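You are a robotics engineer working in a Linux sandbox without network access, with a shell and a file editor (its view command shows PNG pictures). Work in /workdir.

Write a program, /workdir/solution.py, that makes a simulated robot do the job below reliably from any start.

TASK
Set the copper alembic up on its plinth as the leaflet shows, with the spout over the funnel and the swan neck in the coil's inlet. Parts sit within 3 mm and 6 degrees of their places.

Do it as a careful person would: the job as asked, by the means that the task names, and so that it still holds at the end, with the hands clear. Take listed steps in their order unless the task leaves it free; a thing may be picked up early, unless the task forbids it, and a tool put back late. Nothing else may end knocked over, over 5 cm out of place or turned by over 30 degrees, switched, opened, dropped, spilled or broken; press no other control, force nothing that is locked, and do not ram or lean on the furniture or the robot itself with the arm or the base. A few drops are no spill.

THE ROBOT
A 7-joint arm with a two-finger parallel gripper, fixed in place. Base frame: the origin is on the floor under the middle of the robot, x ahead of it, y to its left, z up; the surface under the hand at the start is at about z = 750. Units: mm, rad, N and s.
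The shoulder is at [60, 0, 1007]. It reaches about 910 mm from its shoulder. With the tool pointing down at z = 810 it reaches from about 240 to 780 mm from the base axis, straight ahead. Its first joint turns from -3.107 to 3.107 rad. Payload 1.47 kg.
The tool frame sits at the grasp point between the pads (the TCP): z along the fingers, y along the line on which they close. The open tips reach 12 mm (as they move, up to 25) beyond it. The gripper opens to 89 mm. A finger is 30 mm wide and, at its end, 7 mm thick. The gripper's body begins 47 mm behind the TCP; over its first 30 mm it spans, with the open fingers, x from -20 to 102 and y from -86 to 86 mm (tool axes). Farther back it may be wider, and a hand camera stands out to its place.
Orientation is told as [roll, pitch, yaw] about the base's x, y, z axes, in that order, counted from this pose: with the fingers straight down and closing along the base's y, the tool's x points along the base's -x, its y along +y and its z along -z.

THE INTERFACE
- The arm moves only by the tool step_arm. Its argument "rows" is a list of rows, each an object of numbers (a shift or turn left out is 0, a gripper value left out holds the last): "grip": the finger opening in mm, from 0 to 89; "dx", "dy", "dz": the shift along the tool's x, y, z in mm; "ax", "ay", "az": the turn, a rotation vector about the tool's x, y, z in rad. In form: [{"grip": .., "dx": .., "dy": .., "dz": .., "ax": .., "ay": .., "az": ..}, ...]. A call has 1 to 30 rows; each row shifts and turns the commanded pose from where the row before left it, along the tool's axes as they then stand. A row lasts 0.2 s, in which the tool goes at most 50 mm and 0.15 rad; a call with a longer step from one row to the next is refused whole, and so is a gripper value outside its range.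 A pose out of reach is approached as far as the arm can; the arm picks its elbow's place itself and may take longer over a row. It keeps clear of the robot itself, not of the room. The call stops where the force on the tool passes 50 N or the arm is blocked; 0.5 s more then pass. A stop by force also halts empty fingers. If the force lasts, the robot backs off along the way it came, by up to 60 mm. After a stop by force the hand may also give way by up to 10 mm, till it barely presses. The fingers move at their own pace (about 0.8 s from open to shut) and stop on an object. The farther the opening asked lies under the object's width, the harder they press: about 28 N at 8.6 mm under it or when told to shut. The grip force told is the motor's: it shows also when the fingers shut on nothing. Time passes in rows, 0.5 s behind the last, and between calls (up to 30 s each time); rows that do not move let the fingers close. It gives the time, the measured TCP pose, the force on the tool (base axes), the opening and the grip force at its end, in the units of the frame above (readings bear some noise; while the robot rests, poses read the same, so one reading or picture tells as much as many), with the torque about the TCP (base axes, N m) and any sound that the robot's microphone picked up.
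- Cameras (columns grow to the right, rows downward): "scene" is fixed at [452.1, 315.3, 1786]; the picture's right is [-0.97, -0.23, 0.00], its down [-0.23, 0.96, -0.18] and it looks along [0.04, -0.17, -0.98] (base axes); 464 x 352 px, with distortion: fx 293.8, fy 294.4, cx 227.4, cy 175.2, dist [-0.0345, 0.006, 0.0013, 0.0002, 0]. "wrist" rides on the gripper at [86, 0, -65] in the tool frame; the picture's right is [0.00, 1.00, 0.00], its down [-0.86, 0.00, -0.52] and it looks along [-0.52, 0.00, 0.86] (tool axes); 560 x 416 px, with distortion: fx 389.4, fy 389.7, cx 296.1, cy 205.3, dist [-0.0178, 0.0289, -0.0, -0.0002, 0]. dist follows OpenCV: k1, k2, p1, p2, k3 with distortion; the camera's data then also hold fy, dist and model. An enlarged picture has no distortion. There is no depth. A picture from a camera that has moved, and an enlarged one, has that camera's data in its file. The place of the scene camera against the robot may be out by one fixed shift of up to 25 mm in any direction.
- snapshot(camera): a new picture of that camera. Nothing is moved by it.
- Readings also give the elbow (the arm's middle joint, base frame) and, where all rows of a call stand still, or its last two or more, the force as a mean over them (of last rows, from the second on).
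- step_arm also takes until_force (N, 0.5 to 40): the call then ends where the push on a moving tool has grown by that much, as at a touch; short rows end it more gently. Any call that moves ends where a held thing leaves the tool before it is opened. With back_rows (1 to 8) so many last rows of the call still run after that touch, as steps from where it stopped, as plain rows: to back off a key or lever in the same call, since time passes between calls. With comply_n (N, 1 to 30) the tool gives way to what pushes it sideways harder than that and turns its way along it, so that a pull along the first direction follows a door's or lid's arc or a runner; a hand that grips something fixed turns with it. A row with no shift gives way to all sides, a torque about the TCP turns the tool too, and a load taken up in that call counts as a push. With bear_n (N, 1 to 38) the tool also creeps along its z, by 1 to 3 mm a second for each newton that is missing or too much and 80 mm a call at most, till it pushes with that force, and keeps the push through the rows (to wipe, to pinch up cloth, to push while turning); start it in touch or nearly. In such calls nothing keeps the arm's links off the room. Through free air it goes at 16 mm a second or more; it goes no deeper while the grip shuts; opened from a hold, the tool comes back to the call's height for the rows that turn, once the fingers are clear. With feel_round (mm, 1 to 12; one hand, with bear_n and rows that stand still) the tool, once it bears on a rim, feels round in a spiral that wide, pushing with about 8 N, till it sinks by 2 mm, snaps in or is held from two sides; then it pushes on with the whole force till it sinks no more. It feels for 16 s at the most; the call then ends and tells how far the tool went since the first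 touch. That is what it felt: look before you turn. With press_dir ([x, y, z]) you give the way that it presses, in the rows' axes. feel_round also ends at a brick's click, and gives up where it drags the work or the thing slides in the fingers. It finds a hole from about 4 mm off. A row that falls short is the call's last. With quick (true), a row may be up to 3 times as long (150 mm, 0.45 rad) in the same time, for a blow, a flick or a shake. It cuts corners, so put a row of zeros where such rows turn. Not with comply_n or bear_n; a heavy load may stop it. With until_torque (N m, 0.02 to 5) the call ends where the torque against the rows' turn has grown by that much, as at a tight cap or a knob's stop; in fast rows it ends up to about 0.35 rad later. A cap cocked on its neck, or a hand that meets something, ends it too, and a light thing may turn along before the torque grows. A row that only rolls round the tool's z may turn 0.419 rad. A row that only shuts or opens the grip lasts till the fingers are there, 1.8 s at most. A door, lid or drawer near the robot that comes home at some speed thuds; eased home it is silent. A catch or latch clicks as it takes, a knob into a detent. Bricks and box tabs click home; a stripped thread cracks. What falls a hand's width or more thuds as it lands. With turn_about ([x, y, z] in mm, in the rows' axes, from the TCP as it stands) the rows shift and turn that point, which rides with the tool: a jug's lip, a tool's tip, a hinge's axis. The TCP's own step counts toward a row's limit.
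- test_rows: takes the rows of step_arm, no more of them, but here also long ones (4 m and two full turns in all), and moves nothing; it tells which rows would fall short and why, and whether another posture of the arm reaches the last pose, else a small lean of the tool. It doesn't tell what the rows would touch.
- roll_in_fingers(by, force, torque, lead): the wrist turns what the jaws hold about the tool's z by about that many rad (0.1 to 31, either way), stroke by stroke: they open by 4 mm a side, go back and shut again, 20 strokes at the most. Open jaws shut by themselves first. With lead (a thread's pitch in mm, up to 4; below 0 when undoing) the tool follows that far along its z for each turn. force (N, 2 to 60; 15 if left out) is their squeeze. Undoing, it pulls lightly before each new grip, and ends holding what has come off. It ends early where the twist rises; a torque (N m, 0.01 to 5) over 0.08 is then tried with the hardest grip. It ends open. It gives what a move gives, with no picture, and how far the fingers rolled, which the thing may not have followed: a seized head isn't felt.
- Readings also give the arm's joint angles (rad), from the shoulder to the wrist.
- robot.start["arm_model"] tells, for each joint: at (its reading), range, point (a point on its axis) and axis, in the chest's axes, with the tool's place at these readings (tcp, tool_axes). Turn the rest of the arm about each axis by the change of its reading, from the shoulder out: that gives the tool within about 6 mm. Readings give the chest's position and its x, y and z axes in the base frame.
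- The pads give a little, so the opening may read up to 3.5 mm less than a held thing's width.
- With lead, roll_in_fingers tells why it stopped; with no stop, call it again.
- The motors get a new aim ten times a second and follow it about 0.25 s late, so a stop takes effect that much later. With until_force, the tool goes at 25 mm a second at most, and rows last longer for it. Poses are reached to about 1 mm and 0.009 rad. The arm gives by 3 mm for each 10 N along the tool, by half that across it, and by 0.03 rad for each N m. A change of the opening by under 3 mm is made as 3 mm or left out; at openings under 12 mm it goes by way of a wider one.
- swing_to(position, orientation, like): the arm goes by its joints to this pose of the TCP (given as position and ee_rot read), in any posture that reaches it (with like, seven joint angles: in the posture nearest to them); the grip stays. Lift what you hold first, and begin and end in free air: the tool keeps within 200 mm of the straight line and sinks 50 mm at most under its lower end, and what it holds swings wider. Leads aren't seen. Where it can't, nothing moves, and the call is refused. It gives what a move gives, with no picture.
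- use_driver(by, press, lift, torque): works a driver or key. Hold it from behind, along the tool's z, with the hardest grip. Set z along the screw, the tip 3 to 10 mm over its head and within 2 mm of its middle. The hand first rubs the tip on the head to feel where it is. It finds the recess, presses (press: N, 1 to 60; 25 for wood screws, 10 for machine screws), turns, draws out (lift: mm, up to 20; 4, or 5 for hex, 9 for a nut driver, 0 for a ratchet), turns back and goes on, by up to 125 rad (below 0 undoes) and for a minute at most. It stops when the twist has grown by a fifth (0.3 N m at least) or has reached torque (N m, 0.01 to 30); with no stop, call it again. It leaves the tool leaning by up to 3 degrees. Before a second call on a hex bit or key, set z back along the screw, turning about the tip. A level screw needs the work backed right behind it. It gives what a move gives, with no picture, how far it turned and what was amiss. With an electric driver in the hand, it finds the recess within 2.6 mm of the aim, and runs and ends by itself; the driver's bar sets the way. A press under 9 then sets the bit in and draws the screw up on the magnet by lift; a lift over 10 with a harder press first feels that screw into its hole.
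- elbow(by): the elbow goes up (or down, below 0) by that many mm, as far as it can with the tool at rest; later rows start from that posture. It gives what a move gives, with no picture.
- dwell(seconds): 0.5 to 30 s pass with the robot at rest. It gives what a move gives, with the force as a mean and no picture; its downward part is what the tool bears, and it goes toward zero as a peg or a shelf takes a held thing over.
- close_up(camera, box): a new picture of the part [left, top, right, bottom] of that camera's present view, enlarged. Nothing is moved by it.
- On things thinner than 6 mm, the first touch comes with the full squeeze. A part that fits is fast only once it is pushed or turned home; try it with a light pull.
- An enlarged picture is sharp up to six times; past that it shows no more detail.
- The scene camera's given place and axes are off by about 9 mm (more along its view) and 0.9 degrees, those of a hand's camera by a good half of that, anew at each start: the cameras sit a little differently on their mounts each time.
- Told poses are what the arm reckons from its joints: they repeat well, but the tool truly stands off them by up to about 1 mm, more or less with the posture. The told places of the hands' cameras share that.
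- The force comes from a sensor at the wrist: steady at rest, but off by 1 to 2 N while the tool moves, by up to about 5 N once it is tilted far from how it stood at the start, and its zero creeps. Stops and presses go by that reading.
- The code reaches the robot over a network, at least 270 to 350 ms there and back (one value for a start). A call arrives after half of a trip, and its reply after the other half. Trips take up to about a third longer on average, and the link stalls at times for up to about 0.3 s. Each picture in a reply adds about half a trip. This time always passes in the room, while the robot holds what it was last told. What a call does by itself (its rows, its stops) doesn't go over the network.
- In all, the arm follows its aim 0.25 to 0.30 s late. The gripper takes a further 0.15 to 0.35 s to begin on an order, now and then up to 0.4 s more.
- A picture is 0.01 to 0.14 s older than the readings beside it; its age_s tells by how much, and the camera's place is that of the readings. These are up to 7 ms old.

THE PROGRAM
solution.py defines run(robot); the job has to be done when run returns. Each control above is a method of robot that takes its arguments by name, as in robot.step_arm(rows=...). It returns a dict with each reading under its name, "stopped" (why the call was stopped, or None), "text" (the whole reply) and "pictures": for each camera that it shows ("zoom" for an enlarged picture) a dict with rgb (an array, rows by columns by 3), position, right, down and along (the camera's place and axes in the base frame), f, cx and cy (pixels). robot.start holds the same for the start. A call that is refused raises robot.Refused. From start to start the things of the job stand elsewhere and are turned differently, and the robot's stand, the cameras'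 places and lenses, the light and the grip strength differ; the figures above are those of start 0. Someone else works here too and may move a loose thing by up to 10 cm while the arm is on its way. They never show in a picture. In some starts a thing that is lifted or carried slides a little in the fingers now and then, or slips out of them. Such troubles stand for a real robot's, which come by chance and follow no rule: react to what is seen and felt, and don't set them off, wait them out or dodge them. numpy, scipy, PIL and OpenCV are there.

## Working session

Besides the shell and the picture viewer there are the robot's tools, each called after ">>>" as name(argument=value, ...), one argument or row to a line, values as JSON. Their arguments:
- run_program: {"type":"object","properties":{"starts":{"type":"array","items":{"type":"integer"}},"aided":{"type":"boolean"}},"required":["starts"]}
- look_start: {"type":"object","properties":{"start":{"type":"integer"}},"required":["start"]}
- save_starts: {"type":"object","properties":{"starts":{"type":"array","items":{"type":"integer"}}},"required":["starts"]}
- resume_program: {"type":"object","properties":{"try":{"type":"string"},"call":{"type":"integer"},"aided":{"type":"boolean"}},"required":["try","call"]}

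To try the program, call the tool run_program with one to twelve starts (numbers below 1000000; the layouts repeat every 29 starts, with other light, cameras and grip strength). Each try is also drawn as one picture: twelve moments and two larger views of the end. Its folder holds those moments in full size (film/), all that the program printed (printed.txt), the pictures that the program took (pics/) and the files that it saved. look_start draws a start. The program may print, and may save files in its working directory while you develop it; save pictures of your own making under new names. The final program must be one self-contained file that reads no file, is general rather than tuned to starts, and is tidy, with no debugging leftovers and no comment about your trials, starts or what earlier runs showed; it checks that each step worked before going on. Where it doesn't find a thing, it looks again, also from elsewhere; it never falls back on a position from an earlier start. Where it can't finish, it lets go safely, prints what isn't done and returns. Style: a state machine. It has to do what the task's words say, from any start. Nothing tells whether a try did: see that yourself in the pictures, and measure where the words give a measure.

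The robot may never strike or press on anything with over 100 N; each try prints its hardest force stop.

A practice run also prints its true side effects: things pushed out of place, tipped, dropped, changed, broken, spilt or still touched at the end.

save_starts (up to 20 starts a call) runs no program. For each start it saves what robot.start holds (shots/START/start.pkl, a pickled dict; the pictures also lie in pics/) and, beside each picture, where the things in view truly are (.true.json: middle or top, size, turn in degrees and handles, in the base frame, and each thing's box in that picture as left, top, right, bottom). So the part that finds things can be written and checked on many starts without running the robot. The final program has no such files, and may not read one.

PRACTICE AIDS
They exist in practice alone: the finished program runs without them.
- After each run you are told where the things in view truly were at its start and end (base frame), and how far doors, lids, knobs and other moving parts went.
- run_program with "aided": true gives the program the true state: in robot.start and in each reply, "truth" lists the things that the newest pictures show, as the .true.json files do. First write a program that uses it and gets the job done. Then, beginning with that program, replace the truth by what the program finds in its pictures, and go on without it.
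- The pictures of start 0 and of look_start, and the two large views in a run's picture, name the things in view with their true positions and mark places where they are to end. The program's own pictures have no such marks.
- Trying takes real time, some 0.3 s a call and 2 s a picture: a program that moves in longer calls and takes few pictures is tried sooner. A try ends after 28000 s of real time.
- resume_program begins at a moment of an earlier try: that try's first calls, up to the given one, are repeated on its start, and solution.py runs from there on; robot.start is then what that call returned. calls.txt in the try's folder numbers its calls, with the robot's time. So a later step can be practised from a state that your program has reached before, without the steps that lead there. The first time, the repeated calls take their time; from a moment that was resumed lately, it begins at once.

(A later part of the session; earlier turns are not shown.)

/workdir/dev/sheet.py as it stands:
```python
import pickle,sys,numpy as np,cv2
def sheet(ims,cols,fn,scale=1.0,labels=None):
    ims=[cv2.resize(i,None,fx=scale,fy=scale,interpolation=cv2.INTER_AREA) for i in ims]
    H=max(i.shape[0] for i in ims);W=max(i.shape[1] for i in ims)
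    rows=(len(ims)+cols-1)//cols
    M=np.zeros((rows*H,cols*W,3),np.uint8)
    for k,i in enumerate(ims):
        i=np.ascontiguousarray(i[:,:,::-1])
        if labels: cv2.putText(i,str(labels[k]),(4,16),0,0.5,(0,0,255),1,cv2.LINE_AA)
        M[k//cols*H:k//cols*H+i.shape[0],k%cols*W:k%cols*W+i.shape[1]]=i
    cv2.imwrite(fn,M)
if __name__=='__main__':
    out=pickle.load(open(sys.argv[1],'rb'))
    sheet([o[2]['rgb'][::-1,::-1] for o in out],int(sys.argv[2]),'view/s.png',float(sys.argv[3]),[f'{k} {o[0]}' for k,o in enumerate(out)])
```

```bash
cd /workdir; for d in runs/022_start* runs/02[01]_start*; do echo == $d; grep -n "swan neck" $d/log.txt | grep "LOADERR\|SLID\|GRASP\|hold" | cut -c1-170 | head -8; done 2>/dev/null | head -120; cat dev/hooks.py
```

```text
== runs/022_start206
337: 663.0 #340 GRASP swan neck
350: 687.6 #350    SLID swan neck in tool frame [-1.93  0.35 -2.52] down=[-0.08 -0.25  0.97] gap 7.6 truth[ 603.   20. 1006.] t4
351: 687.6 #350    LOADERR swan neck e(tool)[ 3.07 -1.13  3.42] tilt mine 0.2 true 4
356: 691.4 #352    LOADERR swan neck e(tool)[ 2.64 -1.43  3.19] tilt mine 0.3 true 4
364: 704.5 #360    LOADERR swan neck e(tool)[ 3.4  -0.9   4.19] tilt mine 0.8 true 5
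== runs/022_start208
== runs/022_start210
358: 732.0 #370 GRASP swan neck
371: 756.5 #380    SLID swan neck in tool frame [-0.4   2.25 -1.27] down=[ 0.09 -0.25  0.96] gap 8.1 truth[ 706.   73. 1004.] t2
== runs/022_start216
417: 784.0 #396 GRASP swan neck
== runs/022_start221
362: 695.4 #351 GRASP swan neck
375: 719.8 #361    SLID swan neck in tool frame [-1.24 -0.3  -2.  ] down=[-0.07 -0.25  0.97] gap 7.6 truth[ 602.   21. 1005.] t4
376: 719.8 #361    LOADERR swan neck e(tool)[1.63 0.18 2.45] tilt mine 1.0 true 4
381: 723.5 #363    LOADERR swan neck e(tool)[ 1.36 -0.24  2.61] tilt mine 0.4 true 2
388: 735.5 #370    LOADERR swan neck e(tool)[ 0.87 -0.25  3.04] tilt mine 0.4 true 2
== runs/022_start222
329: 617.2 #337 GRASP swan neck
== runs/022_start228
336: 630.4 #321 GRASP swan neck
== runs/022_start230
338: 677.9 #341 GRASP swan neck
== runs/020_start203
== runs/020_start211
== runs/020_start212
== runs/021_start209
5: 728.6 #5 GRASP swan neck
49: 799.6 #38 GRASP swan neck
# ---- development hooks (never part of the final program)
import time as _time, pickle as _pickle, os as _os, traceback as _tb, sys as _sys
np.set_printoptions(precision=2, suppress=True, linewidth=220)
_LOG=open('log.txt','w'); _T0=_time.process_time(); _N=[0]; _JOB=[None]; _VIEWS=[]; _FITS=[]
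def _log(*a):
    j=_JOB[0]; t=j.arm.reading['time_s'] if j else 0
    _LOG.write(f"{t:6.1f} #{_N[0]} "+' '.join(map(str,a))+'\n');_LOG.flush()
def _name(shape):
    for n,p in PARTS.items():
        if p.shape is shape: return n
    return {id(PLINTH):'plinth',id(HOLDERS):'holders',id(LEAFLET):'leaflet'}.get(id(shape),'?')
_look=Arm.look
def _look2(self):
    v=_look(self); v.number=len(_VIEWS); _VIEWS.append(v); return v
_NAMES={'spirit burner':'burner','copper boiler':'boiler','copper column':'column','petal sieve':'sieve','onion helmet':'helmet','cooler pedestal':'pedestal','receiver phial':'phial','phial funnel':'funnel','cooling bucket':'bucket','cooling coil':'coil','swan neck pipe':'swan neck','dial thermometer':'thermometer'}
_TRUE={}
def _truth(r):
    t=r.get('truth') or []
    if isinstance(t,dict): t=[x for v in t.values() for x in v]
    j=_JOB[0]
    for x in t:
        n=_NAMES.get(x['name'],x['name']);c=np.array(x.get('centre') or x.get('top'),float)
        mine=j and j.part and j.part.name==n and j.grasped is not None
        if n in _TRUE and not mine and not _TRUE[n][3] and (np.linalg.norm(c-_TRUE[n][0])>2.5 or abs((x.get('tilt') or 0)-_TRUE[n][2])>4):
            _log(f"   MOVED {n} {_TRUE[n][0]} y{_TRUE[n][1]} t{_TRUE[n][2]} -> {c} y{x.get('yaw')} t{x.get('tilt')} (last seen {_TRUE[n][4]:.0f}) tcp{np.array(j.arm.reading['position'])}")
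        _TRUE[n]=(c,x.get('yaw'),x.get('tilt') or 0,mine,j.arm.reading['time_s'] if j else 0)
class _Spy:
    def __init__(s,robot): s.r=robot; s.n=0; _truth(robot.start)
    def __getattr__(s,k):
        f=getattr(s.r,k)
        if k in('start','Refused'): return f
        def call(**a):
            r=f(**a); s.n+=1; _N[0]=s.n
            if k=='snapshot': _truth(r)
            for w in ('thud','click','crack','sound'):
                if w in r['text']: _log('   SOUND',r['text'][max(0,r['text'].index(w)-60):][:160].replace('\n',' | ')); break
            return r
        return call
def _terr(n,pl):
    if n not in _TRUE or pl is None: return ''
    c,y,t=_TRUE[n][:3]
    return f"truth{c} y{y} t{t} err{apply(pl,PARTS[n].shape.middle)-c} myyaw{np.degrees(np.arctan2(pl[1,0],pl[0,0])):.0f} mytilt{np.degrees(angle_between(pl[:3,2],Z)):.0f}"
_print=print
def print(*a,**k):
    if 'file' not in k: _log('   PRINT',*a)
    _print(*a,**k)
_tc=tick_contrast
def tick_contrast(v,d):
    r=_tc(v,d);_log(f"   ticks v{v.number} {1000*r:.1f} cos {facing(d,v.pose[:3,3]):.2f}");return r
_find=Survey.find
def _find2(self,parts,st):
    r=_find(self,parts,st);_log('   found',[v.number for v in self.views],[(s.part.name,round(float(s.score),2),'?'*s.doubtful) for s in r] if len(parts)>1 else [(s.part.name,round(float(s.score),2),s.middle,_terr(s.part.name,s.place)) for s in r]);return r
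Survey.find=_find2
Arm.look=_look2
_fit=fit_pose
def fit_pose(views,shape,guess,leeway,blurs,spacing=1.5,others=(),about=None):
    place,fit=_fit(views,shape,guess,leeway,blurs,spacing,others,about)
    f=_sys._getframe(1); chain=[]
    while f and len(chain)<4: chain.append(f.f_code.co_name); f=f.f_back
    if not {'judge','<lambda>','spot_plinth'}&set(chain) and spacing!=3.0:
        k=len(_FITS)
        _FITS.append(dict(chain=chain,name=_name(shape),guess=guess,place=place,leeway=leeway,blurs=blurs,about=about,support=fit.support,
            views=[(v.number,v.pose,[(_name(s) if isinstance(s,Shape) else float(2*s.blocks[0,0,1]),p) for s,p in v.screens]) for v in views],others=[(_name(s),p) for s,p in others]))
        _log(f"   fit{k} {[c for c in chain if c not in('refit','fitted','<listcomp>')][0]:16s}{_name(shape):11s} v{[v.number for v in views]} sup {fit.support:.2f} n {fit.count:4.0f} d{fit.values[:3]} r{np.degrees(fit.values[3:])}")
    return place,fit
_feel=Arm.feel
def _feel2(self,tool,force,stride=1.0):
    f0=np.array(self.reading['ft_force']);t0=np.array(self.reading['torque'])
    r=_feel(self,tool,force,stride)
    _log(f"   feel touched={r} left{tool_of(self.reading)[:3,3]-tool[:3,3]} df{np.array(self.reading['ft_force'])-f0} {'' if not r or 'as much as was asked' in self.reading['stopped'] else self.reading['stopped']}")
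    return r
Arm.feel=_feel2
_step=Arm.step
def _step2(self,poses,**o):
    r=_step(self,poses,**o)
    if not r and not o: _log('   STOP',self.reading['text'][:400])
    return r
Arm.step=_step2
_grip=Arm.grip
def _grip2(self,o):
    before=self.opening;z=self.reading['position'][2];_grip(self,o)
    if o==0 or before==0: _log(f"   grip {o} gap {self.gap} force {self.reading['gripper_force']} f{np.array(self.reading['ft_force'])} dz {self.reading['position'][2]-z:.1f} q{np.array(self.reading['joint angles'])}")
Arm.grip=_grip2
_sw=Arm.swing
def _sw2(self,tool):
    t0=self.reading['time_s'];q0=np.array(self.reading['joint angles']);_sw(self,tool);q=np.array(self.reading['joint angles'])
    dq=q-solve_arm(tool)[0][0];e=self.aim[:3,3]-tool[:3,3]
    if _VERBOSE or np.abs(dq).max()>.15 or np.linalg.norm(e)>3 or self.reading['stopped']: _log(f"   swing {self.reading['time_s']-t0:.1f}s move {np.abs(q-q0).max():.2f} dq{dq} e{e} {self.reading['stopped']}")
Arm.swing=_sw2
_VERBOSE=False
_lal=Job.look_at_load; _INH=[None]
def _lal2(self,leeway,**k):
    try: return _lal(self,leeway,**k)
    finally:
        n=self.part.name
        if n in _TRUE and self.grasped is not None:
            c,y,t=_TRUE[n][:3];pl=self.arm.aim@self.grasped;loc=apply(inverse(self.arm.aim),c)
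            e=apply(inverse(self.arm.aim),apply(pl,self.part.shape.middle))-loc;mt=np.degrees(angle_between(pl[:3,2],Z))
            if _INH[0] and _INH[0][0] is self.transfer.source and np.linalg.norm(loc-_INH[0][1])>2: _log(f"   SLID {n} in tool frame {loc-_INH[0][1]} down={-self.arm.aim[2,:3]} gap {self.arm.gap} truth{c} t{t}")
            _INH[0]=(self.transfer.source,loc)
            if np.linalg.norm(e)>2.2 or abs(mt-t)>2: _log(f"   LOADERR {n} e(tool){e} tilt mine {mt:.1f} true {t}")
Job.look_at_load=_lal2
_fg=fit_group
def fit_group(views,things,about,others):
    m,fit=_fg(views,things,about,others);k=len(_FITS)
    _FITS.append(dict(chain=['group'],name=[_name(s) for s,_ in things],place=[m@p for _,p in things],guess=[p for _,p in things],about=about,support=fit.support,
            views=[(v.number,v.pose,[(_name(s) if isinstance(s,Shape) else float(2*s.blocks[0,0,1]),p) for s,p in v.screens]) for v in views],others=[(_name(s),p) for s,p in others]))
    _log(f"   fit{k} group {len(things)} v{[v.number for v in views]} sup {fit.support:.2f} n {fit.count:4.0f} d{fit.values[:3]} r{np.degrees(fit.values[3]):.2f} sd{fit.spread[:3]}")
    return m,fit
def _wrap(name):
    fn=getattr(Job,name)
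    def state(self,*a):
        _JOB[0]=self; name=='choose' or _log(name.upper(),self.part.name if self.part else '')
        try: r=fn(self,*a)
        except Exception as e:
            _log('   !!',repr(e)); raise
        t=self.transfer
        if r and r.__name__=='grasp':
            lean=lambda p:round(np.degrees(angle_between((p@t.hold)[:3,2],-Z)))
            _log(f"   plan cost {t.cost:.1f} w{t.width} lean {lean(t.source)}>{lean(t.target)} src{t.source[:3,3]} tilt {np.degrees(angle_between(t.source[:3,2],Z)):.0f} dst{t.target[:3,3]} tcp{t.hold[:3,3]}")
        if name=='inspect': _log('   seen',_terr(self.part.name,self.scene.places.get(self.part.name)))
        if name=='check':
            p=self.part;pl=self.scene.places.get(p.name)
            if pl is not None: _log(f"   placed off{apply(inverse(self.scene.seat(p)),pl[:3,3])} misfit{np.array(misfit(p,pl,self.scene.seat(p)))*(1,1,57.3)}",_terr(p.name,pl))
        if name=='survey':
            _log('   mount',self.arm.mount[:3,3],'plinth',self.scene.plinth[:3,3],'missing',[n for n in PARTS if n not in self.scene.places],self.awkward)
        return r
    state.__name__=name; setattr(Job,name,state)
for _n in 'find_plinth survey search choose inspect grasp carry insert release check recover make_room review finish give_up'.split():
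    if hasattr(Job,_n): _wrap(_n)
_run=run
def run(robot):
    try: _run(_Spy(robot))
    except Exception:
        _log(_tb.format_exc()); _print(_tb.format_exc()[-150:])
    j=_JOB[0]
    _pickle.dump(dict(views=[(cv2.imencode('.jpg',v.rgb,[cv2.IMWRITE_JPEG_QUALITY,97])[1],v.f,v.centre,v.told) for v in _VIEWS],fits=_FITS,mount=j.arm.mount,
        scene=j.scene and (j.scene.board,j.scene.plinth,j.scene.leaflet,j.scene.places)),open('out.pkl','wb'))
    _log('END cpu',round(_time.process_time()-_T0))
    if _TRUE and j.scene:
        pc,py=_TRUE['walnut plinth'][:2];P=pose((pc[0],pc[1],773))@turn(np.radians(py)*Z);out=[]
        for n,p in PARTS.items():
            c,y,t=_TRUE[n][:3];m=p.shape.middle*(0,0,1) if p.folds>1 or n in('coil','thermometer') else p.shape.middle
            d=np.linalg.norm(c-apply(P@p.seat,m));a=0 if p.folds==24 else (y-py+180/p.folds)%(360/p.folds)-180/p.folds
            out.append(f"{n[:4]} {d:.1f}"+(f"/{a:.0f}" if p.folds<24 else '')+(f" t{t}" if t>1 else ''))
        _log('FINAL',' '.join(out))
```

```bash
cd /workdir; cat src/d_fitting.py; cat dev/env.py; cat dev/show.py
```

```text
# -------------------------------------------------------------- edge fitting


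class View:
    """A picture without distortion and the pose of its camera."""

    def __init__(self, picture, mount=np.eye(4)):
        self.f, self.centre = picture["f"], np.array([picture["cx"], picture["cy"]])
        self.rgb = picture["rgb"]
        if "dist" in picture:
            told = np.array([[self.f, 0, self.centre[0]], [0, picture["fy"], self.centre[1]], [0, 0, 1]])
            ideal = told.copy()
            ideal[1, 1] = self.f
            maps = cv2.initUndistortRectifyMap(told, np.array(picture["dist"], float), None, ideal,
                                               self.rgb.shape[1::-1], cv2.CV_32FC1)
            self.rgb = cv2.remap(self.rgb, *maps, cv2.INTER_CUBIC, borderMode=cv2.BORDER_REPLICATE)
        axes = Rotation.from_matrix(np.c_[picture["right"], picture["down"], picture["along"]])
        self.told = pose(picture["position"], axes.as_matrix())
        self.pose = self.told @ mount
        self.size = np.array(self.rgb.shape[1::-1])
        self.screens = []

    @cached_property
    def tones(self):
        return cv2.GaussianBlur(np.sqrt(self.rgb.astype(np.float32) + 12), (0, 0), 0.8)

    def pixels(self, local):
        return self.centre + self.f * local[..., :2] / np.maximum(local[..., 2:], 1e-3)

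    def project(self, points):
        return self.pixels(apply(inverse(self.pose), points))

    def covers(self, pixels, border=2):
        return ((pixels > border) & (pixels < self.size - 1 - border)).all(-1)

    def rays(self, pixels):
        flat = (np.asarray(pixels, float) - self.centre) / self.f
        return np.concatenate([flat, np.ones_like(flat[..., :1])], -1) @ self.pose[:3, :3].T

    def screened(self, points, others=()):
        """Which points the hand or the given (shape, pose) pairs hide."""
        hidden = np.zeros(len(points), bool)
        for shape, place in [*((s, self.pose @ p) for s, p in self.screens), *others]:
            back, live = inverse(place), ~hidden
            hidden[live] = shape.hides(apply(back, points[live]), apply(back, self.pose[:3, 3]))
        return hidden


def sample(image, pixels):
    pixels = pixels.astype(np.float32)
    return cv2.remap(image, pixels[..., 0], pixels[..., 1], cv2.INTER_LINEAR,
                     borderMode=cv2.BORDER_REPLICATE)


def visible_edges(view, shape, place, spacing, others=()):
    rows = shape.edges(apply(inverse(place), view.pose[:3, 3]), spacing)
    rows = rows[view.covers(view.project(apply(place, rows[:, :3])), 4)]
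    return rows[~view.screened(apply(place, rows[:, :3]), others)]


def edginess(view, shape, place, slides):
    """How much of a shape's outline lies on edges of a picture, for each of some small slides."""
    rows, middle = visible_edges(view, shape, place, 2.5), apply(place, shape.middle)
    if not len(rows):
        return 0.0
    points = view.project(apply(place, rows[:, :3]))
    across = unit(view.project(apply(place, rows[:, :3] + 0.1 * rows[:, 3:6])) - points)[:, ::-1] * (1, -1)
    points = points + (view.project(middle + slides) - view.project(middle))[:, None]
    step = ((sample(view.tones, points + across) - sample(view.tones, points - across)) ** 2).sum(-1) / 4
    return step / (step + Match.FAINT ** 2) @ rows[:, 6] / rows[:, 6].sum()


class Match:
    """The picture's edges that lie within reach of a shape's edges."""

    PEAKS, FAINT = 5, 0.22

    def __init__(self, view, rows, relative, reach):
        self.view, self.points, self.weights = view, rows[:, :3], rows[:, 6]
        local = apply(relative, self.points)
        self.origin = view.pixels(local)
        self.scale = view.f / np.median(local[:, 2])
        along = view.pixels(local + 0.1 * rows[:, 3:6] @ relative[:3, :3].T) - self.origin
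        self.weights = self.weights * np.minimum(1, np.linalg.norm(along, axis=1) / (0.07 * self.scale))
        along = unit(along)
        self.across = along[:, ::-1] * (1, -1)
        span = int(np.ceil(reach * self.scale)) + 3
        steps = np.arange(-span, span + 1)
        line = self.origin[:, None] + steps[:, None] * self.across[:, None]
        strips = [sample(view.tones, line + k * along[:, None]) for k in (-1.5, 0, 1.5)]
        tones = sum(strips) / 3
        slope = np.linalg.norm(tones[:, 2:] - tones[:, :-2], axis=-1) / 2
        lengthwise = np.linalg.norm(strips[2] - strips[0], axis=-1)[:, 2:-2] / 3
        left, mid, right = slope[:, :-2], slope[:, 1:-1], slope[:, 2:]
        offsets = steps[2:-2] + 0.5 * (left - right) / np.minimum(left + right - 2 * mid, -1e-6)
        strength = np.maximum(mid - 1.5 * lengthwise, 0) ** 2
        strength = strength / (strength + self.FAINT ** 2)
        strength *= (mid > left) & (mid >= right) & view.covers(line[:, 2:-2])
        best = np.argsort(-strength * np.exp(-0.5 * (steps[2:-2] / span) ** 2), axis=1)[:, :self.PEAKS]
        self.strength = np.take_along_axis(strength, best, 1)
        self.offsets = np.where(self.strength > 0, np.take_along_axis(offsets, best, 1), 0)

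    def travel(self, relative):
        """How far each point has gone across its edge, in pixels."""
        return ((self.view.pixels(apply(relative, self.points)) - self.origin) * self.across).sum(1)

    def pull(self, relative, blur):
        """Each point's wanted move in mm, its weight and its support."""
        miss = (self.offsets - self.travel(relative)[:, None]) / self.scale
        width = max(blur, 0.7 / self.scale)
        votes = self.strength * np.exp(-0.5 * (miss / width) ** 2)
        total = votes.sum(1)
        return ((votes * miss).sum(1) / (total + 1e-9), self.weights * total / (total + 0.3) / width ** 2,
                votes.max(1))


@dataclass
class Fit:
    values: np.ndarray
    support: float
    count: float
    spread: np.ndarray


def fit_edges(pairs, poses_of, leeway, blurs, spacing, others=()):
    """Find the values at which shapes best lie on the edges of pictures.

    pairs lists (view, shape); poses_of(values) gives a (camera pose, shape
    pose) for each. leeway is each value's prior spread about zero, and blurs
    are the ever finer distances in mm over which edges attract.
    """
    leeway = np.asarray(leeway, float)
    values, normal = np.zeros(len(leeway)), np.diag(leeway ** -2.0)

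    def relatives(v):
        return [inverse(camera) @ place for camera, place in poses_of(v)]

    for blur in blurs:
        matches = {}
        for k, ((view, shape), (camera, place)) in enumerate(zip(pairs, poses_of(values))):
            rows = visible_edges(view, shape, view.pose @ inverse(camera) @ place, spacing,
                                 [other for other in others if other[0] is not shape])
            if len(rows) > 5:
                matches[k] = Match(view, rows, inverse(camera) @ place, 3 * blur)
        if not matches:
            return Fit(values, 0.0, 0.0, leeway)
        now = relatives(values)
        moved = [relatives(values + 1e-4 * e) for e in np.eye(len(values))]
        slopes = {k: np.array([m.travel(r[k]) - m.travel(now[k]) for r in moved]).T / (1e-4 * m.scale)
                  for k, m in matches.items()}
        for _ in range(6):
            normal, force = np.diag(leeway ** -2.0), -values / leeway ** 2
            for k, match in matches.items():
                miss, weight, _ = match.pull(now[k], blur)
                weighted = slopes[k].T * weight * spacing / 8
                normal += weighted @ slopes[k]
                force += weighted @ miss
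            values = values + 1.4 * np.linalg.solve(normal, force)
            now = relatives(values)
    count = sum(m.weights.sum() for m in matches.values())
    support = sum(m.weights @ m.pull(now[k], blurs[-1])[2] for k, m in matches.items())
    return Fit(values, support / count, count * spacing, np.sqrt(np.diag(np.linalg.inv(normal))))


def fit_pose(views, shape, guess, leeway, blurs, spacing=1.5, others=(), about=None):
    """Refine a pose; leeway holds three shifts and three turns in outer axes, about the middle or a point."""
    about = apply(guess, shape.middle) if about is None else about

    def poses_of(values):
        place = nudge(values, about) @ guess
        return [(view.pose, place) for view in views]

    fit = fit_edges([(view, shape) for view in views], poses_of, leeway, blurs, spacing, others)
    return nudge(fit.values, about) @ guess, fit


def fit_group(views, things, about, others):
    """The small shift and level turn about a point that brings (shape, pose) pairs onto the pictures' edges."""
    def motion(values):
        return nudge([*values[:3], 0, 0, values[3]], about)

    def poses_of(values):
        moved = motion(values)
        return [(view.pose, moved @ place) for view in views for _, place in things]

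    fit = fit_edges([(view, shape) for view in views for shape, _ in things], poses_of, (1, 1, 0.6, 0.002),
                    (1.5, 0.8, 0.4), 2.0, others)
    return motion(fit.values), fit


def fit_spoke(view, place):
    """Turn the coil about its axis till its spoke lies on a bright streak of a picture."""
    places = place @ spins(360)
    red = sample(view.tones, view.project([apply(turned, SPOKE) for turned in places]))[..., 0].mean(1)
    streak = 2 * red - np.roll(red, 25) - np.roll(red, -25)
    return places[sum(np.roll(streak, k) for k in range(-5, 6)).argmax()]


def fit_spout(views, place):
    """Turn the bucket about its axis till its spout lies on a yellow streak between two edges."""
    places, scores = place @ spins(180), 0
    for view in views:
        pixels = view.project([apply(turned, SPOUT.solids[0].stations(1.5)[0][3:20]) for turned in places])
        yellow = np.log(sample(view.tones, pixels)) @ (0, 1, -1)
        streak = (yellow - np.maximum(np.roll(yellow, 6, 0), np.roll(yellow, -6, 0))).mean(1)
        edges = np.hstack([edginess(view, SPOUT, turned, np.zeros((1, 3))) for turned in places])
        scores += np.maximum(streak, 0) * edges ** 2
    return places[scores.argmax()]


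def facing(dial, eye):
    """The cosine of the angle between a dial's axis and the way to an eye."""
    return dial[:3, 2] @ unit(eye - dial[:3, 3])


def tick_contrast(view, dial):
    """How strongly the dial's sixteenths of a turn are marked on the side that a picture shows."""
    angles, depth = np.linspace(-2.3, 2.3, 120), 6.2 * np.sign(facing(dial, view.pose[:3, 3]))
    rings = [np.c_[r * np.sin(angles), r * np.cos(angles), 0 * angles + depth] for r in (9.5, 10.5, 11.5)]
    tones = sample(view.tones, view.project(apply(dial, rings))).mean(-1)
    ripple = (tones / tones.mean() - 1) * np.hanning(len(angles))
    return np.abs(ripple @ np.exp(16j * angles)).max() / len(angles)
import sys,glob,pickle,json,os,time
sys.path.insert(0,'/workdir/dev')
from sheet import sheet
def load(g,letters='abcdefghijk'):
    for f in sorted(glob.glob('/workdir/src/*.py')):
        if os.path.basename(f)[0] in letters: exec(compile(open(f).read(),f,'exec'),g)
    g['np'].set_printoptions(precision=2,suppress=True,linewidth=220)
    exec(open('/workdir/dev/tools.py').read(),g)
"""python dev/show.py RUNDIR cols scale item...   item: fN (fit N on its last view), fN:k, vN (plain view)"""
import sys; sys.path.insert(0,'/workdir/dev')
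from env import *; load(globals(),'abcdefghi')
SH={n:p.shape for n,p in PARTS.items()};SH.update(plinth=PLINTH,holders=HOLDERS,leaflet=LEAFLET)
def loadrun(d):
    return pickle.load(open(glob.glob(f'/workdir/runs/{d}*/out.pkl')[0] if not os.path.exists(f'/workdir/runs/{d}/out.pkl') else f'/workdir/runs/{d}/out.pkl','rb'))
def getview(O,n,p=None,screens=()):
    j,f,c,told=O['views'][n]
    v=mkview(cv2.imdecode(j,1),f,c,told,O['mount'])
    if p is not None: v.pose=p;v.screens=[(SH[s] if isinstance(s,str) else hand(round(s)),q) for s,q in screens]
    return v
def fitviews(O,k): return [getview(O,*x) for x in O['fits'][k]['views']]
def overlay(v,shape,place,others=(),im=None,col=(0,255,0)):
    im=np.ascontiguousarray(v.rgb.copy() if im is None else im)
    rows=visible_edges(v,shape,place,1.5,others)
    for u,w in zip(v.project(apply(place,rows[:,:3])),rows[:,6]):
        cv2.circle(im,(int(round(u[0]*8)),int(round(u[1]*8))),7,col if w>.6 else (0,160,255),-1,cv2.LINE_AA,3)
    return im
if __name__=='__main__':
    O=loadrun(sys.argv[1]);ims=[];lab=[]
    for it in sys.argv[4:]:
        if it[0]=='v': ims.append(getview(O,int(it[1:])).rgb)
        else:
            k,_,j=it[1:].partition(':');F=O['fits'][int(k)];v=fitviews(O,int(k))[int(j or -1)]
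            im=None
            for n,pl in (zip(F['name'],F['place']) if isinstance(F['name'],list) else [(F['name'],F['place'])]):
                im=overlay(v,SH[n],pl,[(SH[s],p) for s,p in F['others'] if s in SH and s!=n],im)
            ims.append(im)
        lab.append(it)
    sheet(ims,int(sys.argv[2]),'view/a.png',float(sys.argv[3]),lab)
```

```bash
cd /workdir; cat src/a_geometry.py src/e_robot.py src/f_space.py src/g_arm.py
```

```text
import copy
import itertools
from collections import Counter
from contextlib import suppress
from dataclasses import dataclass, replace
from functools import cache, cached_property

import cv2
import numpy as np
from scipy.optimize import linear_sum_assignment
from scipy.sparse.csgraph import dijkstra
from scipy.spatial import ConvexHull, cKDTree
from scipy.spatial.transform import Rotation


# ------------------------------------------------------------------ geometry
# A pose is a 4 x 4 matrix. Lengths are in mm, angles in rad.

X, Y, Z = np.eye(3)


def unit(v):
    v = np.asarray(v, float)
    return v / np.maximum(np.linalg.norm(v, axis=-1, keepdims=True), 1e-12)


def pose(place=(0, 0, 0), axes=np.eye(3)):
    matrix = np.eye(4)
    matrix[:3, :3], matrix[:3, 3] = axes, place
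    return matrix


def shift(x, y, z):
    return pose((x, y, z))


def raised(p, height):
    return shift(0, 0, height) @ p


def turn(vector, about=(0, 0, 0)):
    """The turn by a rotation vector about a point."""
    axes = cv2.Rodrigues(np.asarray(vector, float))[0]
    return pose(about - axes @ about, axes)


def spins(count, axis=Z, about=(0, 0, 0)):
    """Even steps of a full turn about an axis."""
    return np.array([turn(2 * np.pi * k / count * axis, about) for k in range(count)])


def inverse(p):
    return pose(-p[:3, :3].T @ p[:3, 3], p[:3, :3].T)


def apply(p, points):
    return np.asarray(points, float) @ p[:3, :3].T + p[:3, 3]


def nudge(step, about=(0, 0, 0)):
    """The motion by three shifts and a rotation vector."""
    return pose(step[:3]) @ turn(step[3:6], about)


def turn_between(a, b):
    """The rotation vector, in outer axes, that takes pose a to pose b."""
    return Rotation.from_matrix(b[:3, :3] @ a[:3, :3].T).as_rotvec()


def angle_between(a, b):
    return float(np.arccos(np.clip(unit(a) @ unit(b), -1, 1)))


def aligning(a, b):
    """The shortest rotation vector that takes direction a to direction b."""
    axis = np.cross(a, b)
    if np.linalg.norm(axis) < 1e-9:
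        axis = np.cross(a, X if abs(a[0]) < 0.9 else Y)
    return unit(axis) * angle_between(a, b)


def heading(angle):
    return np.array([np.cos(angle), np.sin(angle), 0.0])


def blend(a, b, share):
    axes = turn(share * turn_between(a, b))[:3, :3] @ a[:3, :3]
    return pose(a[:3, 3] + share * (b[:3, 3] - a[:3, 3]), axes)


def spaced(length, spacing):
    """Fractions that split a length into even pieces, at their middles."""
    count = max(1, round(length / spacing))
    return (np.arange(count) + 0.5) / count
# ------------------------------------------------------- the hand and the arm

OPEN = 89.0
TOOL_AT_REST = np.diag([-1.0, 1.0, -1.0])
CAMERA = pose((86, 0, -65), np.array([[0, 1, 0], -unit((0.856, 0, 0.517)), unit((-0.517, 0, 0.856))]).T)
SHOULDER = np.array([60.0, 0.0, 1007.0])
UPPER_ARM, FOREARM, WRIST = (52.5, 293.0), (-77.5, 342.5), (76.0, 246.8)
ARM_RADIUS = 62.0


def fingertip(gap):
    """How far the tips stand beyond the TCP; the fingers swing on 55 mm links."""
    return np.sqrt(55 ** 2 - (gap / 2 - 9) ** 2) - 30


class Hand:
    """The gripper and its camera at one opening, as blocks in the tool's frame."""

    def __init__(self, gap):
        tip, pad = fingertip(gap), gap / 2
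        self.blocks = np.array([
            [(-15, pad, tip - 38), (15, pad + 7, tip)],
            [(-15, pad + 4, tip - 38), (15, pad + 13, tip - 19)],
            [(-18, pad + 3, tip - 58), (18, pad + 24, tip - 34)],
            [(-19, pad - 8, -80), (19, pad + 41, tip - 50)],
            [(-21, -52, -80), (21, 52, -47)],
            [(-50, -55, -160), (45, 55, -77)],
            [(66, -22, -100), (108, 22, -46)],
            [(30, -14, -150), (95, 14, -70)]], np.float32)
        grown = self.blocks + np.outer(np.arange(len(self.blocks)) > 2, (-3, 3))[..., None]
        corners = grown[:, list(itertools.product((0, 1), repeat=3)), np.arange(3)].reshape(-1, 3)
        self.corners = np.r_[corners, corners * (1, -1, 1)]
        self.fingers = np.r_[self.blocks[:4], self.blocks[:4, ::-1] * (1, -1, 1)]
        self.fingers = np.stack([self.fingers.min(1) - 1.0, self.fingers.max(1) + 1.0])

    def hides(self, points, eye):
        """Which points lie behind the fingers, seen from the eye."""
        crossings = (self.fingers[:, :, None] - eye) / (points - eye + 1e-9)
        return (crossings.min(0).max(-1) < np.minimum(crossings.max(0).min(-1), 1)).any(0)

    def room(self, points):
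        """The distance to the nearest of some points, up to 40 mm."""
        x, y, z = points.T
        near = (z > -200) & (z < 65) & (x > -90) & (x < 150) & (np.abs(y) < 125)
        points = np.array([x[near], np.abs(y[near]), z[near]], np.float32)[:, None]
        out = np.maximum(self.blocks[:, 0].T[..., None] - points, points - self.blocks[:, 1].T[..., None])
        return float(np.sqrt((np.maximum(out, 0) ** 2).sum(0).min(initial=1600)))


@cache
def hand(gap):
    return Hand(gap)


def solve_arm(tools):
    """Joint angles with the elbow up for tool poses, the room left to the limits, and the arm's joints."""
    tools = np.asarray(tools).reshape(-1, 4, 4)
    along, place = tools[:, :3, 2], tools[:, :3, 3] - SHOULDER
    upper, fore = np.hypot(*UPPER_ARM), np.hypot(*FOREARM)
    forearm = unit(unit(place * (1, 1, 0)) - 0.3 * Z)
    for _ in range(25):
        hinge = unit(np.cross(forearm, along))
        inward = np.cross(hinge, along)
        wrist = place - WRIST[1] * along + WRIST[0] * inward
        span, outward = np.linalg.norm(wrist, axis=1), unit(wrist * (1, 1, 0))
        bend = np.arccos(np.clip((span ** 2 - upper ** 2 - fore ** 2) / (2 * upper * fore), -1, 1))
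        lean = np.arccos(wrist[:, 2] / span) - np.arctan2(fore * np.sin(bend), upper + fore * np.cos(bend))
        pitch = lean + bend - np.arctan2(*FOREARM)
        before = forearm
        forearm = unit(0.3 * forearm + np.sin(pitch)[:, None] * outward + np.cos(pitch)[:, None] * Z)
    level = np.cross(Z, outward)
    shoulder = lean - np.arctan2(*UPPER_ARM)

    def dot(a, b):
        return (a * b).sum(1)

    joints = np.c_[np.arctan2(outward[:, 1], outward[:, 0]), shoulder, 0 * span, pitch - shoulder,
                   np.arctan2(-dot(hinge, np.cross(level, forearm)), dot(hinge, level)),
                   np.arccos(np.clip(dot(forearm, along), -1, 1)),
                   np.arctan2(-dot(tools[:, :3, 0], hinge), -dot(tools[:, :3, 0], inward))]
    room = np.min([(upper + fore - 6 - span) / 60, 3.0 - joints[:, 3], 1.9 - np.abs(joints[:, 4]),
                   joints[:, 5] - 0.3, 2.8 - joints[:, 5], 2.85 - np.abs(joints[:, 6]),
                   (np.hypot(*wrist[:, :2].T) - 130) / 100, 1 - 200 * np.linalg.norm(forearm - before, axis=1)],
                  axis=0)
    elbow = upper * (np.sin(lean)[:, None] * outward + np.cos(lean)[:, None] * Z)
    return joints, room, SHOULDER + np.stack([elbow, wrist, place - WRIST[1] * along, place - 170 * along], 1)


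def tool_at(joints):
    """The tool's pose at joint angles as solve_arm gives them."""
    swivel, shoulder, _, elbow, roll, pitch, twist = joints
    return (pose(SHOULDER) @ turn(swivel * Z) @ turn(shoulder * Y) @ shift(UPPER_ARM[0], 0, UPPER_ARM[1])
            @ turn(elbow * Y) @ shift(FOREARM[0], 0, FOREARM[1]) @ turn(roll * Z) @ turn(pitch * Y)
            @ shift(-WRIST[0], 0, WRIST[1]) @ turn((twist + np.pi) * Z))


def tool_of(reading):
    return pose(reading["position"], Rotation.from_euler("xyz", reading["ee_rot"]).as_matrix() @ TOOL_AT_REST)


def rows_along(poses):
    """The step_arm rows that lead through a chain of tool poses."""
    rows = []
    for a, b in itertools.pairwise(poses):
        step = inverse(a) @ b
        numbers = np.r_[step[:3, 3], turn_between(np.eye(4), step)]
        rows.append(dict(zip(("dx", "dy", "dz", "ax", "ay", "az"), map(float, numbers))))
    return rows
# ------------------------------------------------------- room and free routes

TRAVEL_ROOM, LEAST_ROOM = 22.0, 7.0
WELL_INSIDE = (-335, -150, -np.inf), (330, np.inf, np.inf)


def sweep(start, end):
    """Tool poses along a straight line between two sets of joint angles."""
    count = 2 + int(np.abs(end - start) @ (70, 70, 0, 50, 25, 25, 10))
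    return [tool_at(joints) for joints in np.linspace(start, end, count)]


def strides(poses, shift_unit, turn_unit):
    """The way along a chain of poses, counted in shifts or turns, whichever is more."""
    poses = np.array(poses)
    shifts = np.linalg.norm(np.diff(poses[:, :3, 3], axis=0), axis=1)
    turns = np.linalg.norm(np.diff(poses[:, :3, :3], axis=0), axis=(1, 2)) / np.sqrt(2)
    return np.r_[0, np.cumsum(np.maximum(shifts / shift_unit, turns / turn_unit) + 1e-9)]


def within(points, centre, radius):
    away = points - centre
    return points[np.einsum("ij,ij->i", away, away) < radius ** 2]


class Space:
    """The room that the table, the bench beside it, the board and the given (shape, pose) pairs leave."""

    def __init__(self, board, things):
        self.board, self.things = board, [*things, (BENCH, board)]
        self.rim = apply(board, BOARD.edges(1000 * Z, 2.5)[:, :3])
        self.cloud = np.vstack([self.rim, *(apply(place, shape.skin) for shape, place in self.things)])
        self.tall = self.cloud[self.cloud[:, 2] > board[2, 3] + 15][::5]

    def around(self, centre):
        """The same room, known more finely close to a point and not at all beyond the hand's span."""
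        local = copy.copy(self)
        fine = np.vstack([self.rim, *(apply(place, shape.fine_skin) for shape, place in self.things)])
        local.cloud = np.r_[within(fine, centre, 55), within(self.cloud, centre, 120),
                            within(self.cloud[::3], centre, 280)]
        return local

    def above_ground(self, points):
        local = apply(inverse(self.board), points)
        return np.minimum(BOARD.distance(local), local[..., 2] - TABLE_Z)

    def inward(self, points):
        """The shortest level shifts that bring points well inside the table's edges."""
        local = apply(inverse(self.board), points)
        return (np.clip(local, *WELL_INSIDE) - local) @ self.board[:3, :3].T

    def over_plinth(self, points):
        """Whether what falls from points may land on the plinth or on what stands there."""
        return (np.abs(apply(inverse(self.board), points)[..., :2]) < (190, 100)).all(-1)

    def hazard(self, points):
        """How much harm a load would come to if it fell from points."""
        return np.linalg.norm(self.inward(points), axis=-1) / 12 + 2 * self.over_plinth(points)

    def hand_room(self, tool, gap):
        return hand(gap).room(apply(inverse(tool), self.cloud))

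    def line_room(self, start, end):
        share = np.clip((self.tall - start) @ (end - start) / ((end - start) @ (end - start)), 0, 1)
        return np.linalg.norm(self.tall - start - share[:, None] * (end - start), axis=1).min(initial=200)

    def arm_room(self, links):
        return min(self.above_ground(links).min(), *map(self.line_room, links, links[1:])) - ARM_RADIUS

    def load_room(self, shape, place):
        points = within(self.cloud, apply(place, shape.middle), shape.radius + 50)
        return min(shape.distance(apply(inverse(place), points)).min(initial=50),
                   self.above_ground(apply(place, shape.skin)).min())

    def room(self, tool, gap, load=None, links=None):
        """The least clearance of the robot and its load, a (shape, pose in the tool's frame) pair."""
        return min(self.hand_room(tool, gap), self.above_ground(apply(tool, hand(gap).corners)).min(),
                   self.arm_room(solve_arm(tool)[2][0] if links is None else links),
                   self.load_room(load[0], tool @ load[1]) if load else np.inf)

    def lift(self, tool, gap, load, height):
        """Tool poses that lift a load and, as far as there is room, draw it in from the table's edge."""
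        foot, top = raised(tool, height - 20), raised(tool, height)
        inward = self.inward(apply(tool @ load[1], load[0].middle))
        least = min(LEAST_ROOM, self.room(foot, gap, load) - 1)
        for share, more, angle in itertools.product((1, 0.6), (0, 25), (0, -0.45, 0.45, -0.8, 0.8)):
            end = pose(share / np.cos(angle) * apply(turn(angle * Z), inward) + more * Z) @ top
            if solve_arm(end)[1][0] > 0.03 and all(self.room(blend(foot, end, at), gap, load) > least + 5 * at
                                                   for at in np.linspace(0.1, 1, 10)):
                return [tool, foot, end]
        return [tool, top]

    def route(self, start, goal, gap, load=None):
        """A short and roomy chain of joint sweeps between two tool poses, low if a load rides along; empty if there is none."""
        ends = [(tool[:3, 3], self.room(tool, gap, load) - 2) for tool in (start, goal)]

        def length(a, b):
            leg = legs[a, b] = sweep(stops[a], stops[b])
            way, links, at, lack = strides(leg, 1, 1 / 170), solve_arm(leg)[2], 0, 0
            while at < way[-1]:
                k = np.searchsorted(way, at)
                need = min(TRAVEL_ROOM, *(room + 0.25 * np.linalg.norm(leg[k][:3, 3] - end) for end, room in ends))
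                room = self.room(leg[k], gap, load, links[k])
                if room < min(need, LEAST_ROOM):
                    return np.inf
                lack = max(lack, need - room)
                at += max(room - 0.5 * need, 0.5 * LEAST_ROOM)
            hazard = self.hazard([apply(tool @ load[1], load[0].middle) for tool in leg]).mean() if load else 0
            return lengths[a, b] + 100 * lack + hazard * way[-1]

        stops, legs = waypoints(start, goal), {}
        places = np.array([tool_at(joints)[:3, 3] for joints in stops])
        lengths = (40 + np.linalg.norm(places - places[:, None], axis=-1)
                   + (110 if load else 50) * np.linalg.norm(stops - stops[:, None], axis=-1))
        if load:
            heights = np.maximum(0, places[:, 2] - self.board[2, 3] - 50)
            lengths *= 1 + (heights + heights[:, None]) / 200
        return [legs[pair] for pair in shortest_way(lengths, length)]


def shortest_way(lengths, measure):
    """The pairs of nodes on the shortest way from node 0 to node 1; none if there is no way.

    lengths holds lower bounds, and measure(a, b) gives a true length.
    """
    measured = set()
    while True:
        before, chain = dijkstra(lengths, indices=0, return_predecessors=True)[1], [1]
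        while chain[0] > 0:
            chain.insert(0, before[chain[0]])
        pairs = list(itertools.pairwise(chain)) if chain[0] == 0 else []
        doubtful = [pair for pair in pairs if pair not in measured]
        if not doubtful:
            return pairs
        measured.add(doubtful[0])
        lengths[doubtful[0]] = measure(*doubtful[0])


def waypoints(start, goal):
    """Joint angles of two tool poses, then of raised, lowered and drawn-in poses round them."""
    ends = solve_arm([start, goal])[0]
    between = tool_at(ends.mean(0))
    stops = list(ends)
    for tool, pulls in ((start, (0, 120)), (goal, (0, 120)), (between, (0, 200))):
        inward = -unit(tool[:3, 3] * (1, 1, 0))
        low = min(start[2, 3], goal[2, 3]) - tool[2, 3]
        lifts = [*np.arange(low + 15, -50, 70), 0, 45, 110, 200, 330]
        for lift, pull in itertools.product(lifts, pulls):
            joints, room, _ = solve_arm([pose(lift * Z + (pull + more) * inward) @ tool for more in range(0, 200, 25)])
            if (lift or pull) and room.max() > 0:
                stops.append(joints[np.argmax(room > 0)])
    return np.array(stops)
# ------------------------------------------------------------------ the robot


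class Setback(Exception):
    """A step did not go as planned."""


class NoWay(Setback):
    """The arm has no free way to a pose."""


class Arm:
    """The robot's controls, with the pose that it was last told and its camera's true seat."""

    def __init__(self, robot):
        self.robot, self.reading = robot, robot.start
        self.aim, self.opening, self.laden = tool_of(robot.start), OPEN, False
        self.mount, self.camera_offsets = np.eye(4), []

    @property
    def gap(self):
        return self.reading["finger_gap"]

    def swing(self, tool):
        """Go by the joints to a pose, in the posture that solve_arm gives."""
        angles = Rotation.from_matrix(tool[:3, :3] @ TOOL_AT_REST).as_euler("xyz")
        self.reading = self.robot.swing_to(position=tool[:3, 3].tolist(), orientation=angles.tolist(),
                                           like=solve_arm(tool)[0][0].tolist())
        self.aim = tool_of(self.reading)

    def step(self, poses, **options):
        """Go through the poses, a row each; tell whether the last one was reached."""
        rows = rows_along([self.aim, *poses])
        for first in range(0, len(rows), 30):
            self.reading = self.robot.step_arm(rows=rows[first:first + 30], **options)
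            if self.reading["stopped"]:
                self.aim = tool_of(self.reading)
                self.laden = self.laden and "left the tool" not in self.reading["stopped"]
                return False
        self.aim = poses[-1]
        return True

    def follow(self, legs, stride=45.0):
        """Run along chains of poses, easing in and out of each."""
        poses = []
        for leg in legs:
            way = strides(leg, stride, 0.135)
            count = int(way[-1]) + 3
            speeds = np.minimum(1, np.minimum(np.arange(count) + 1, np.arange(count, 0, -1)) / 3)
            for at in np.interp(np.cumsum(speeds) / speeds.sum() * way[-1], way, np.arange(len(leg))):
                k = min(int(at), len(leg) - 2)
                poses.append(blend(leg[k], leg[k + 1], at - k))
        if not self.step(poses):
            raise Setback(f"the arm stopped: {self.reading['stopped']}")

    def glide(self, *tools, stride=15.0):
        """Move in straight lines."""
        self.follow(list(itertools.pairwise([self.aim, *tools])), stride)

    def feel(self, tool, force, stride=1.0):
        """Move slowly to a pose; tell whether something was touched on the way."""
        count = int(np.linalg.norm(tool[:3, 3] - self.aim[:3, 3]) / stride) + 1
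        return not self.step([blend(self.aim, tool, (k + 1) / count) for k in range(count)], until_force=force)

    def trim(self, tool):
        """Take up the play that leaves the tool beside a pose."""
        for _ in range(3):
            self.aim = tool_of(self.reading)
            if np.hypot(*(self.aim - tool)[:2, 3]) > 0.35:
                self.step([tool])

    def creep(self, tool, force):
        """Feel along a line in stages, each of which makes up for the drift of the last."""
        start, count = self.aim, int(np.linalg.norm((tool - self.aim)[:3, 3]) / 12) + 1
        for k in range(count):
            if self.feel(blend(start, tool, (k + 1) / count), force):
                return True
            self.aim = tool_of(self.reading)
        return False

    def grip(self, opening):
        if opening != self.opening:
            self.opening, self.laden = opening, opening == 0
            self.reading = self.robot.step_arm(rows=[{"grip": float(opening)}])

    def view(self, picture):
        view = View(picture)
        view.told[:3, 3] -= np.mean(self.camera_offsets, axis=0)
        view.pose = view.told @ self.mount
        view.screens = [(hand(round(self.gap)), inverse(CAMERA @ self.mount))]
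        return view

    def look(self):
        """A picture from the hand; its camera's place also tells the tool's pose most steadily."""
        picture = self.robot.snapshot(camera="wrist")["pictures"]["wrist"]
        self.camera_offsets.append(picture["position"] - (tool_of(self.reading) @ CAMERA)[:3, 3])
        view = self.view(picture)
        self.aim = view.told @ inverse(CAMERA)
        return view


def vantages(target, distance, lean, roll):
    """Reachable tool poses whose camera looks at a point, the nearest to a wish first.

    The fingers lean away from the robot; without a roll the camera is on their far side.
    """
    bearing, wishes = np.arctan2(target[1], target[0]), []
    for more, aside, twist in itertools.product(np.arange(-4, 7) * 0.15, (0, -0.3, 0.3), (0, -0.4, 0.4, -0.8, 0.8)):
        tool = (turn(bearing * Z) @ turn(aside * X) @ turn((np.pi - lean - more) * Y)
                @ turn((np.pi + roll + twist) * Z))
        wishes.append((abs(more) + abs(aside) + 0.6 * abs(twist),
                       pose(target - apply(tool @ CAMERA, distance * Z)) @ tool))
    tools = np.array([tool for _, tool in sorted(wishes, key=lambda wish: wish[0])])
    return tools[solve_arm(tools)[1] > 0.05]
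```

```bash
cd /workdir; grep -n "swan neck" runs/023_start230/log.txt | sed -n 1,40p | cut -c1-200; python dev/show.py 023_start230 3 1 $(grep "look_at_load    swan" runs/023_start230/log.txt | head -6 | sed 's/.*fit\([0-9]*\) look.*/f\1/')
```

```text
5:  60.0 #35    found [9, 10, 11, 12, 13, 14, 15, 16] [('burner', 0.72, ''), ('stove ring', 0.53, ''), ('boiler', 0.73, ''), ('column', 0.69, ''), ('sieve', 0.73, ''), ('helmet', 0.7, ''), ('pedestal'
308: 561.6 #301    fit152 check_others    swan neck   v[99, 100] sup 0.88 n  544 d[ 0.9   0.28 -0.19] r[-0.13 -0.39 -0.09]
313: 567.2 #304    fit154 check_others    swan neck   v[101] sup 0.81 n  214 d[ 0.3   0.53 -0.05] r[-0.01  0.15 -0.09]
397: 701.8 #380    fit195 check_others    swan neck   v[123] sup 0.70 n  330 d[ 0.55  0.53 -0.05] r[-0.68  0.33  0.36]
441: 786.6 #415    fit217 check_others    swan neck   v[134] sup 0.73 n  255 d[ 0.58  0.28 -0.  ] r[-0.33 -0.02 -0.2 ]
444: 786.6 #415 INSPECT swan neck
445: 796.1 #419    fit219 <genexpr>       swan neck   v[137, 138] sup 0.81 n  781 d[0.56 0.56 0.73] r[ 0.23 -0.5  -0.26]
448: 796.1 #419 GRASP swan neck
449: 804.3 #422    fit220 grasp           swan neck   v[139] sup 0.77 n  322 d[ 0.3   0.33 -0.06] r[-0.16  0.02 -0.01]
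453: 813.5 #427    fit221 look_at_load    swan neck   v[140] sup 0.64 n  181 d[-0.77  0.66  0.19] r[-2.22 -0.39  0.05]
454: 813.5 #427    fit222 <genexpr>       swan neck   v[140] sup 0.74 n  180 d[ 0.42 -0.16 -0.62] r[-1.26  0.38  0.1 ]
455: 813.5 #427    fit223 <genexpr>       swan neck   v[140] sup 0.76 n  180 d[ 0.23 -0.2  -0.29] r[-1.41  0.29  0.02]
456: 813.5 #427    fit224 <genexpr>       swan neck   v[140] sup 0.73 n  180 d[-0.06 -0.11 -0.44] r[-1.22 -0.76  0.  ]
457: 813.5 #427    fit225 <genexpr>       swan neck   v[140] sup 0.72 n  178 d[-0.23 -0.11  1.48] r[-1.55  0.76  0.  ]
458: 813.5 #427    LOADERR swan neck e(tool)[-0.1  -1.84 -0.39] tilt mine 1.8 true 6
459: 813.5 #427 CARRY swan neck
460: 820.3 #428 INSERT swan neck
461: 820.3 #429    fit226 look_at_load    swan neck   v[141] sup 0.51 n  181 d[-0.45 -0.03 -0.01] r[-0.2  -1.   -0.24]
462: 820.3 #429    fit227 <genexpr>       swan neck   v[141] sup 0.52 n  179 d[ 0.02 -0.33 -0.27] r[-0.6   0.71  0.44]
463: 820.3 #429    fit228 <genexpr>       swan neck   v[141] sup 0.50 n  182 d[ 0.16 -0.22 -0.22] r[-0.59  0.35  0.15]
464: 820.3 #429    fit229 <genexpr>       swan neck   v[141] sup 0.53 n  165 d[ 0.28 -0.2  -0.56] r[-0.82 -0.43  0.61]
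465: 820.3 #429    fit230 <genexpr>       swan neck   v[141] sup 0.57 n  179 d[0.12 0.01 0.  ] r[-0.85  0.24 -0.03]
466: 820.3 #429    SLID swan neck in tool frame [-0.7   2.05  0.6 ] down=[-0.01 -0.21  0.98] gap 8.1 truth[ 377.  408. 1003.] t6
467: 820.3 #429    LOADERR swan neck e(tool)[-0.47 -3.74 -1.26] tilt mine 1.2 true 6
471: 824.6 #431    fit234 look_at_load    swan neck   v[142] sup 0.50 n  182 d[-0.04  0.    0.04] r[-0.05 -0.02 -0.  ]
472: 824.6 #431    LOADERR swan neck e(tool)[-1.27 -3.85 -0.85] tilt mine 0.2 true 7
477: 832.0 #434    fit238 look_at_load    swan neck   v[143] sup 0.55 n  182 d[0.09 0.   0.15] r[-0.04 -0.28 -0.  ]
478: 832.0 #434    LOADERR swan neck e(tool)[-1.23 -5.57 -0.7 ] tilt mine 0.3 true 9
479: 834.8 #436    fit239 look_at_load    swan neck   v[144] sup 0.48 n  182 d[ 0.04 -0.01  0.06] r[-0.02 -0.09 -0.04]
480: 834.8 #436    LOADERR swan neck e(tool)[-0.48 -5.03 -0.75] tilt mine 0.3 true 9
487: 850.2 #444    fit243 look_at_load    swan neck   v[145] sup 0.47 n  180 d[-0.67  0.04 -0.29] r[-0.04  0.45 -0.03]
488: 850.2 #444    SLID swan neck in tool frame [2.11 1.89 1.06] down=[-0.05 -0.21  0.98] gap 8.1 truth[378. 414. 968.] t12
489: 850.2 #444    LOADERR swan neck e(tool)[-2.99 -6.84 -1.95] tilt mine 1.1 true 12
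490: 850.2 #444 RELEASE swan neck
492: 856.1 #446 CHECK swan neck
494: 856.1 #447    fit245 check           swan neck   v[146] sup 0.22 n  319 d[-1.5   0.1  -0.07] r[-0.01 -0.12 -1.1 ]
496: 856.1 #447 INSPECT swan neck
498: 866.0 #452    fit247 <genexpr>       swan neck   v[147, 148] sup 0.50 n  786 d[-0.41  2.69 -0.93] r[12.91 -4.91 -1.47]
502: 866.0 #452 GRASP swan neck
503: 874.6 #455    fit249 grasp           swan neck   v[149] sup 0.46 n  317 d[-0.22  0.07 -0.03] r[ 0.13 -0.06 -0.64]
```

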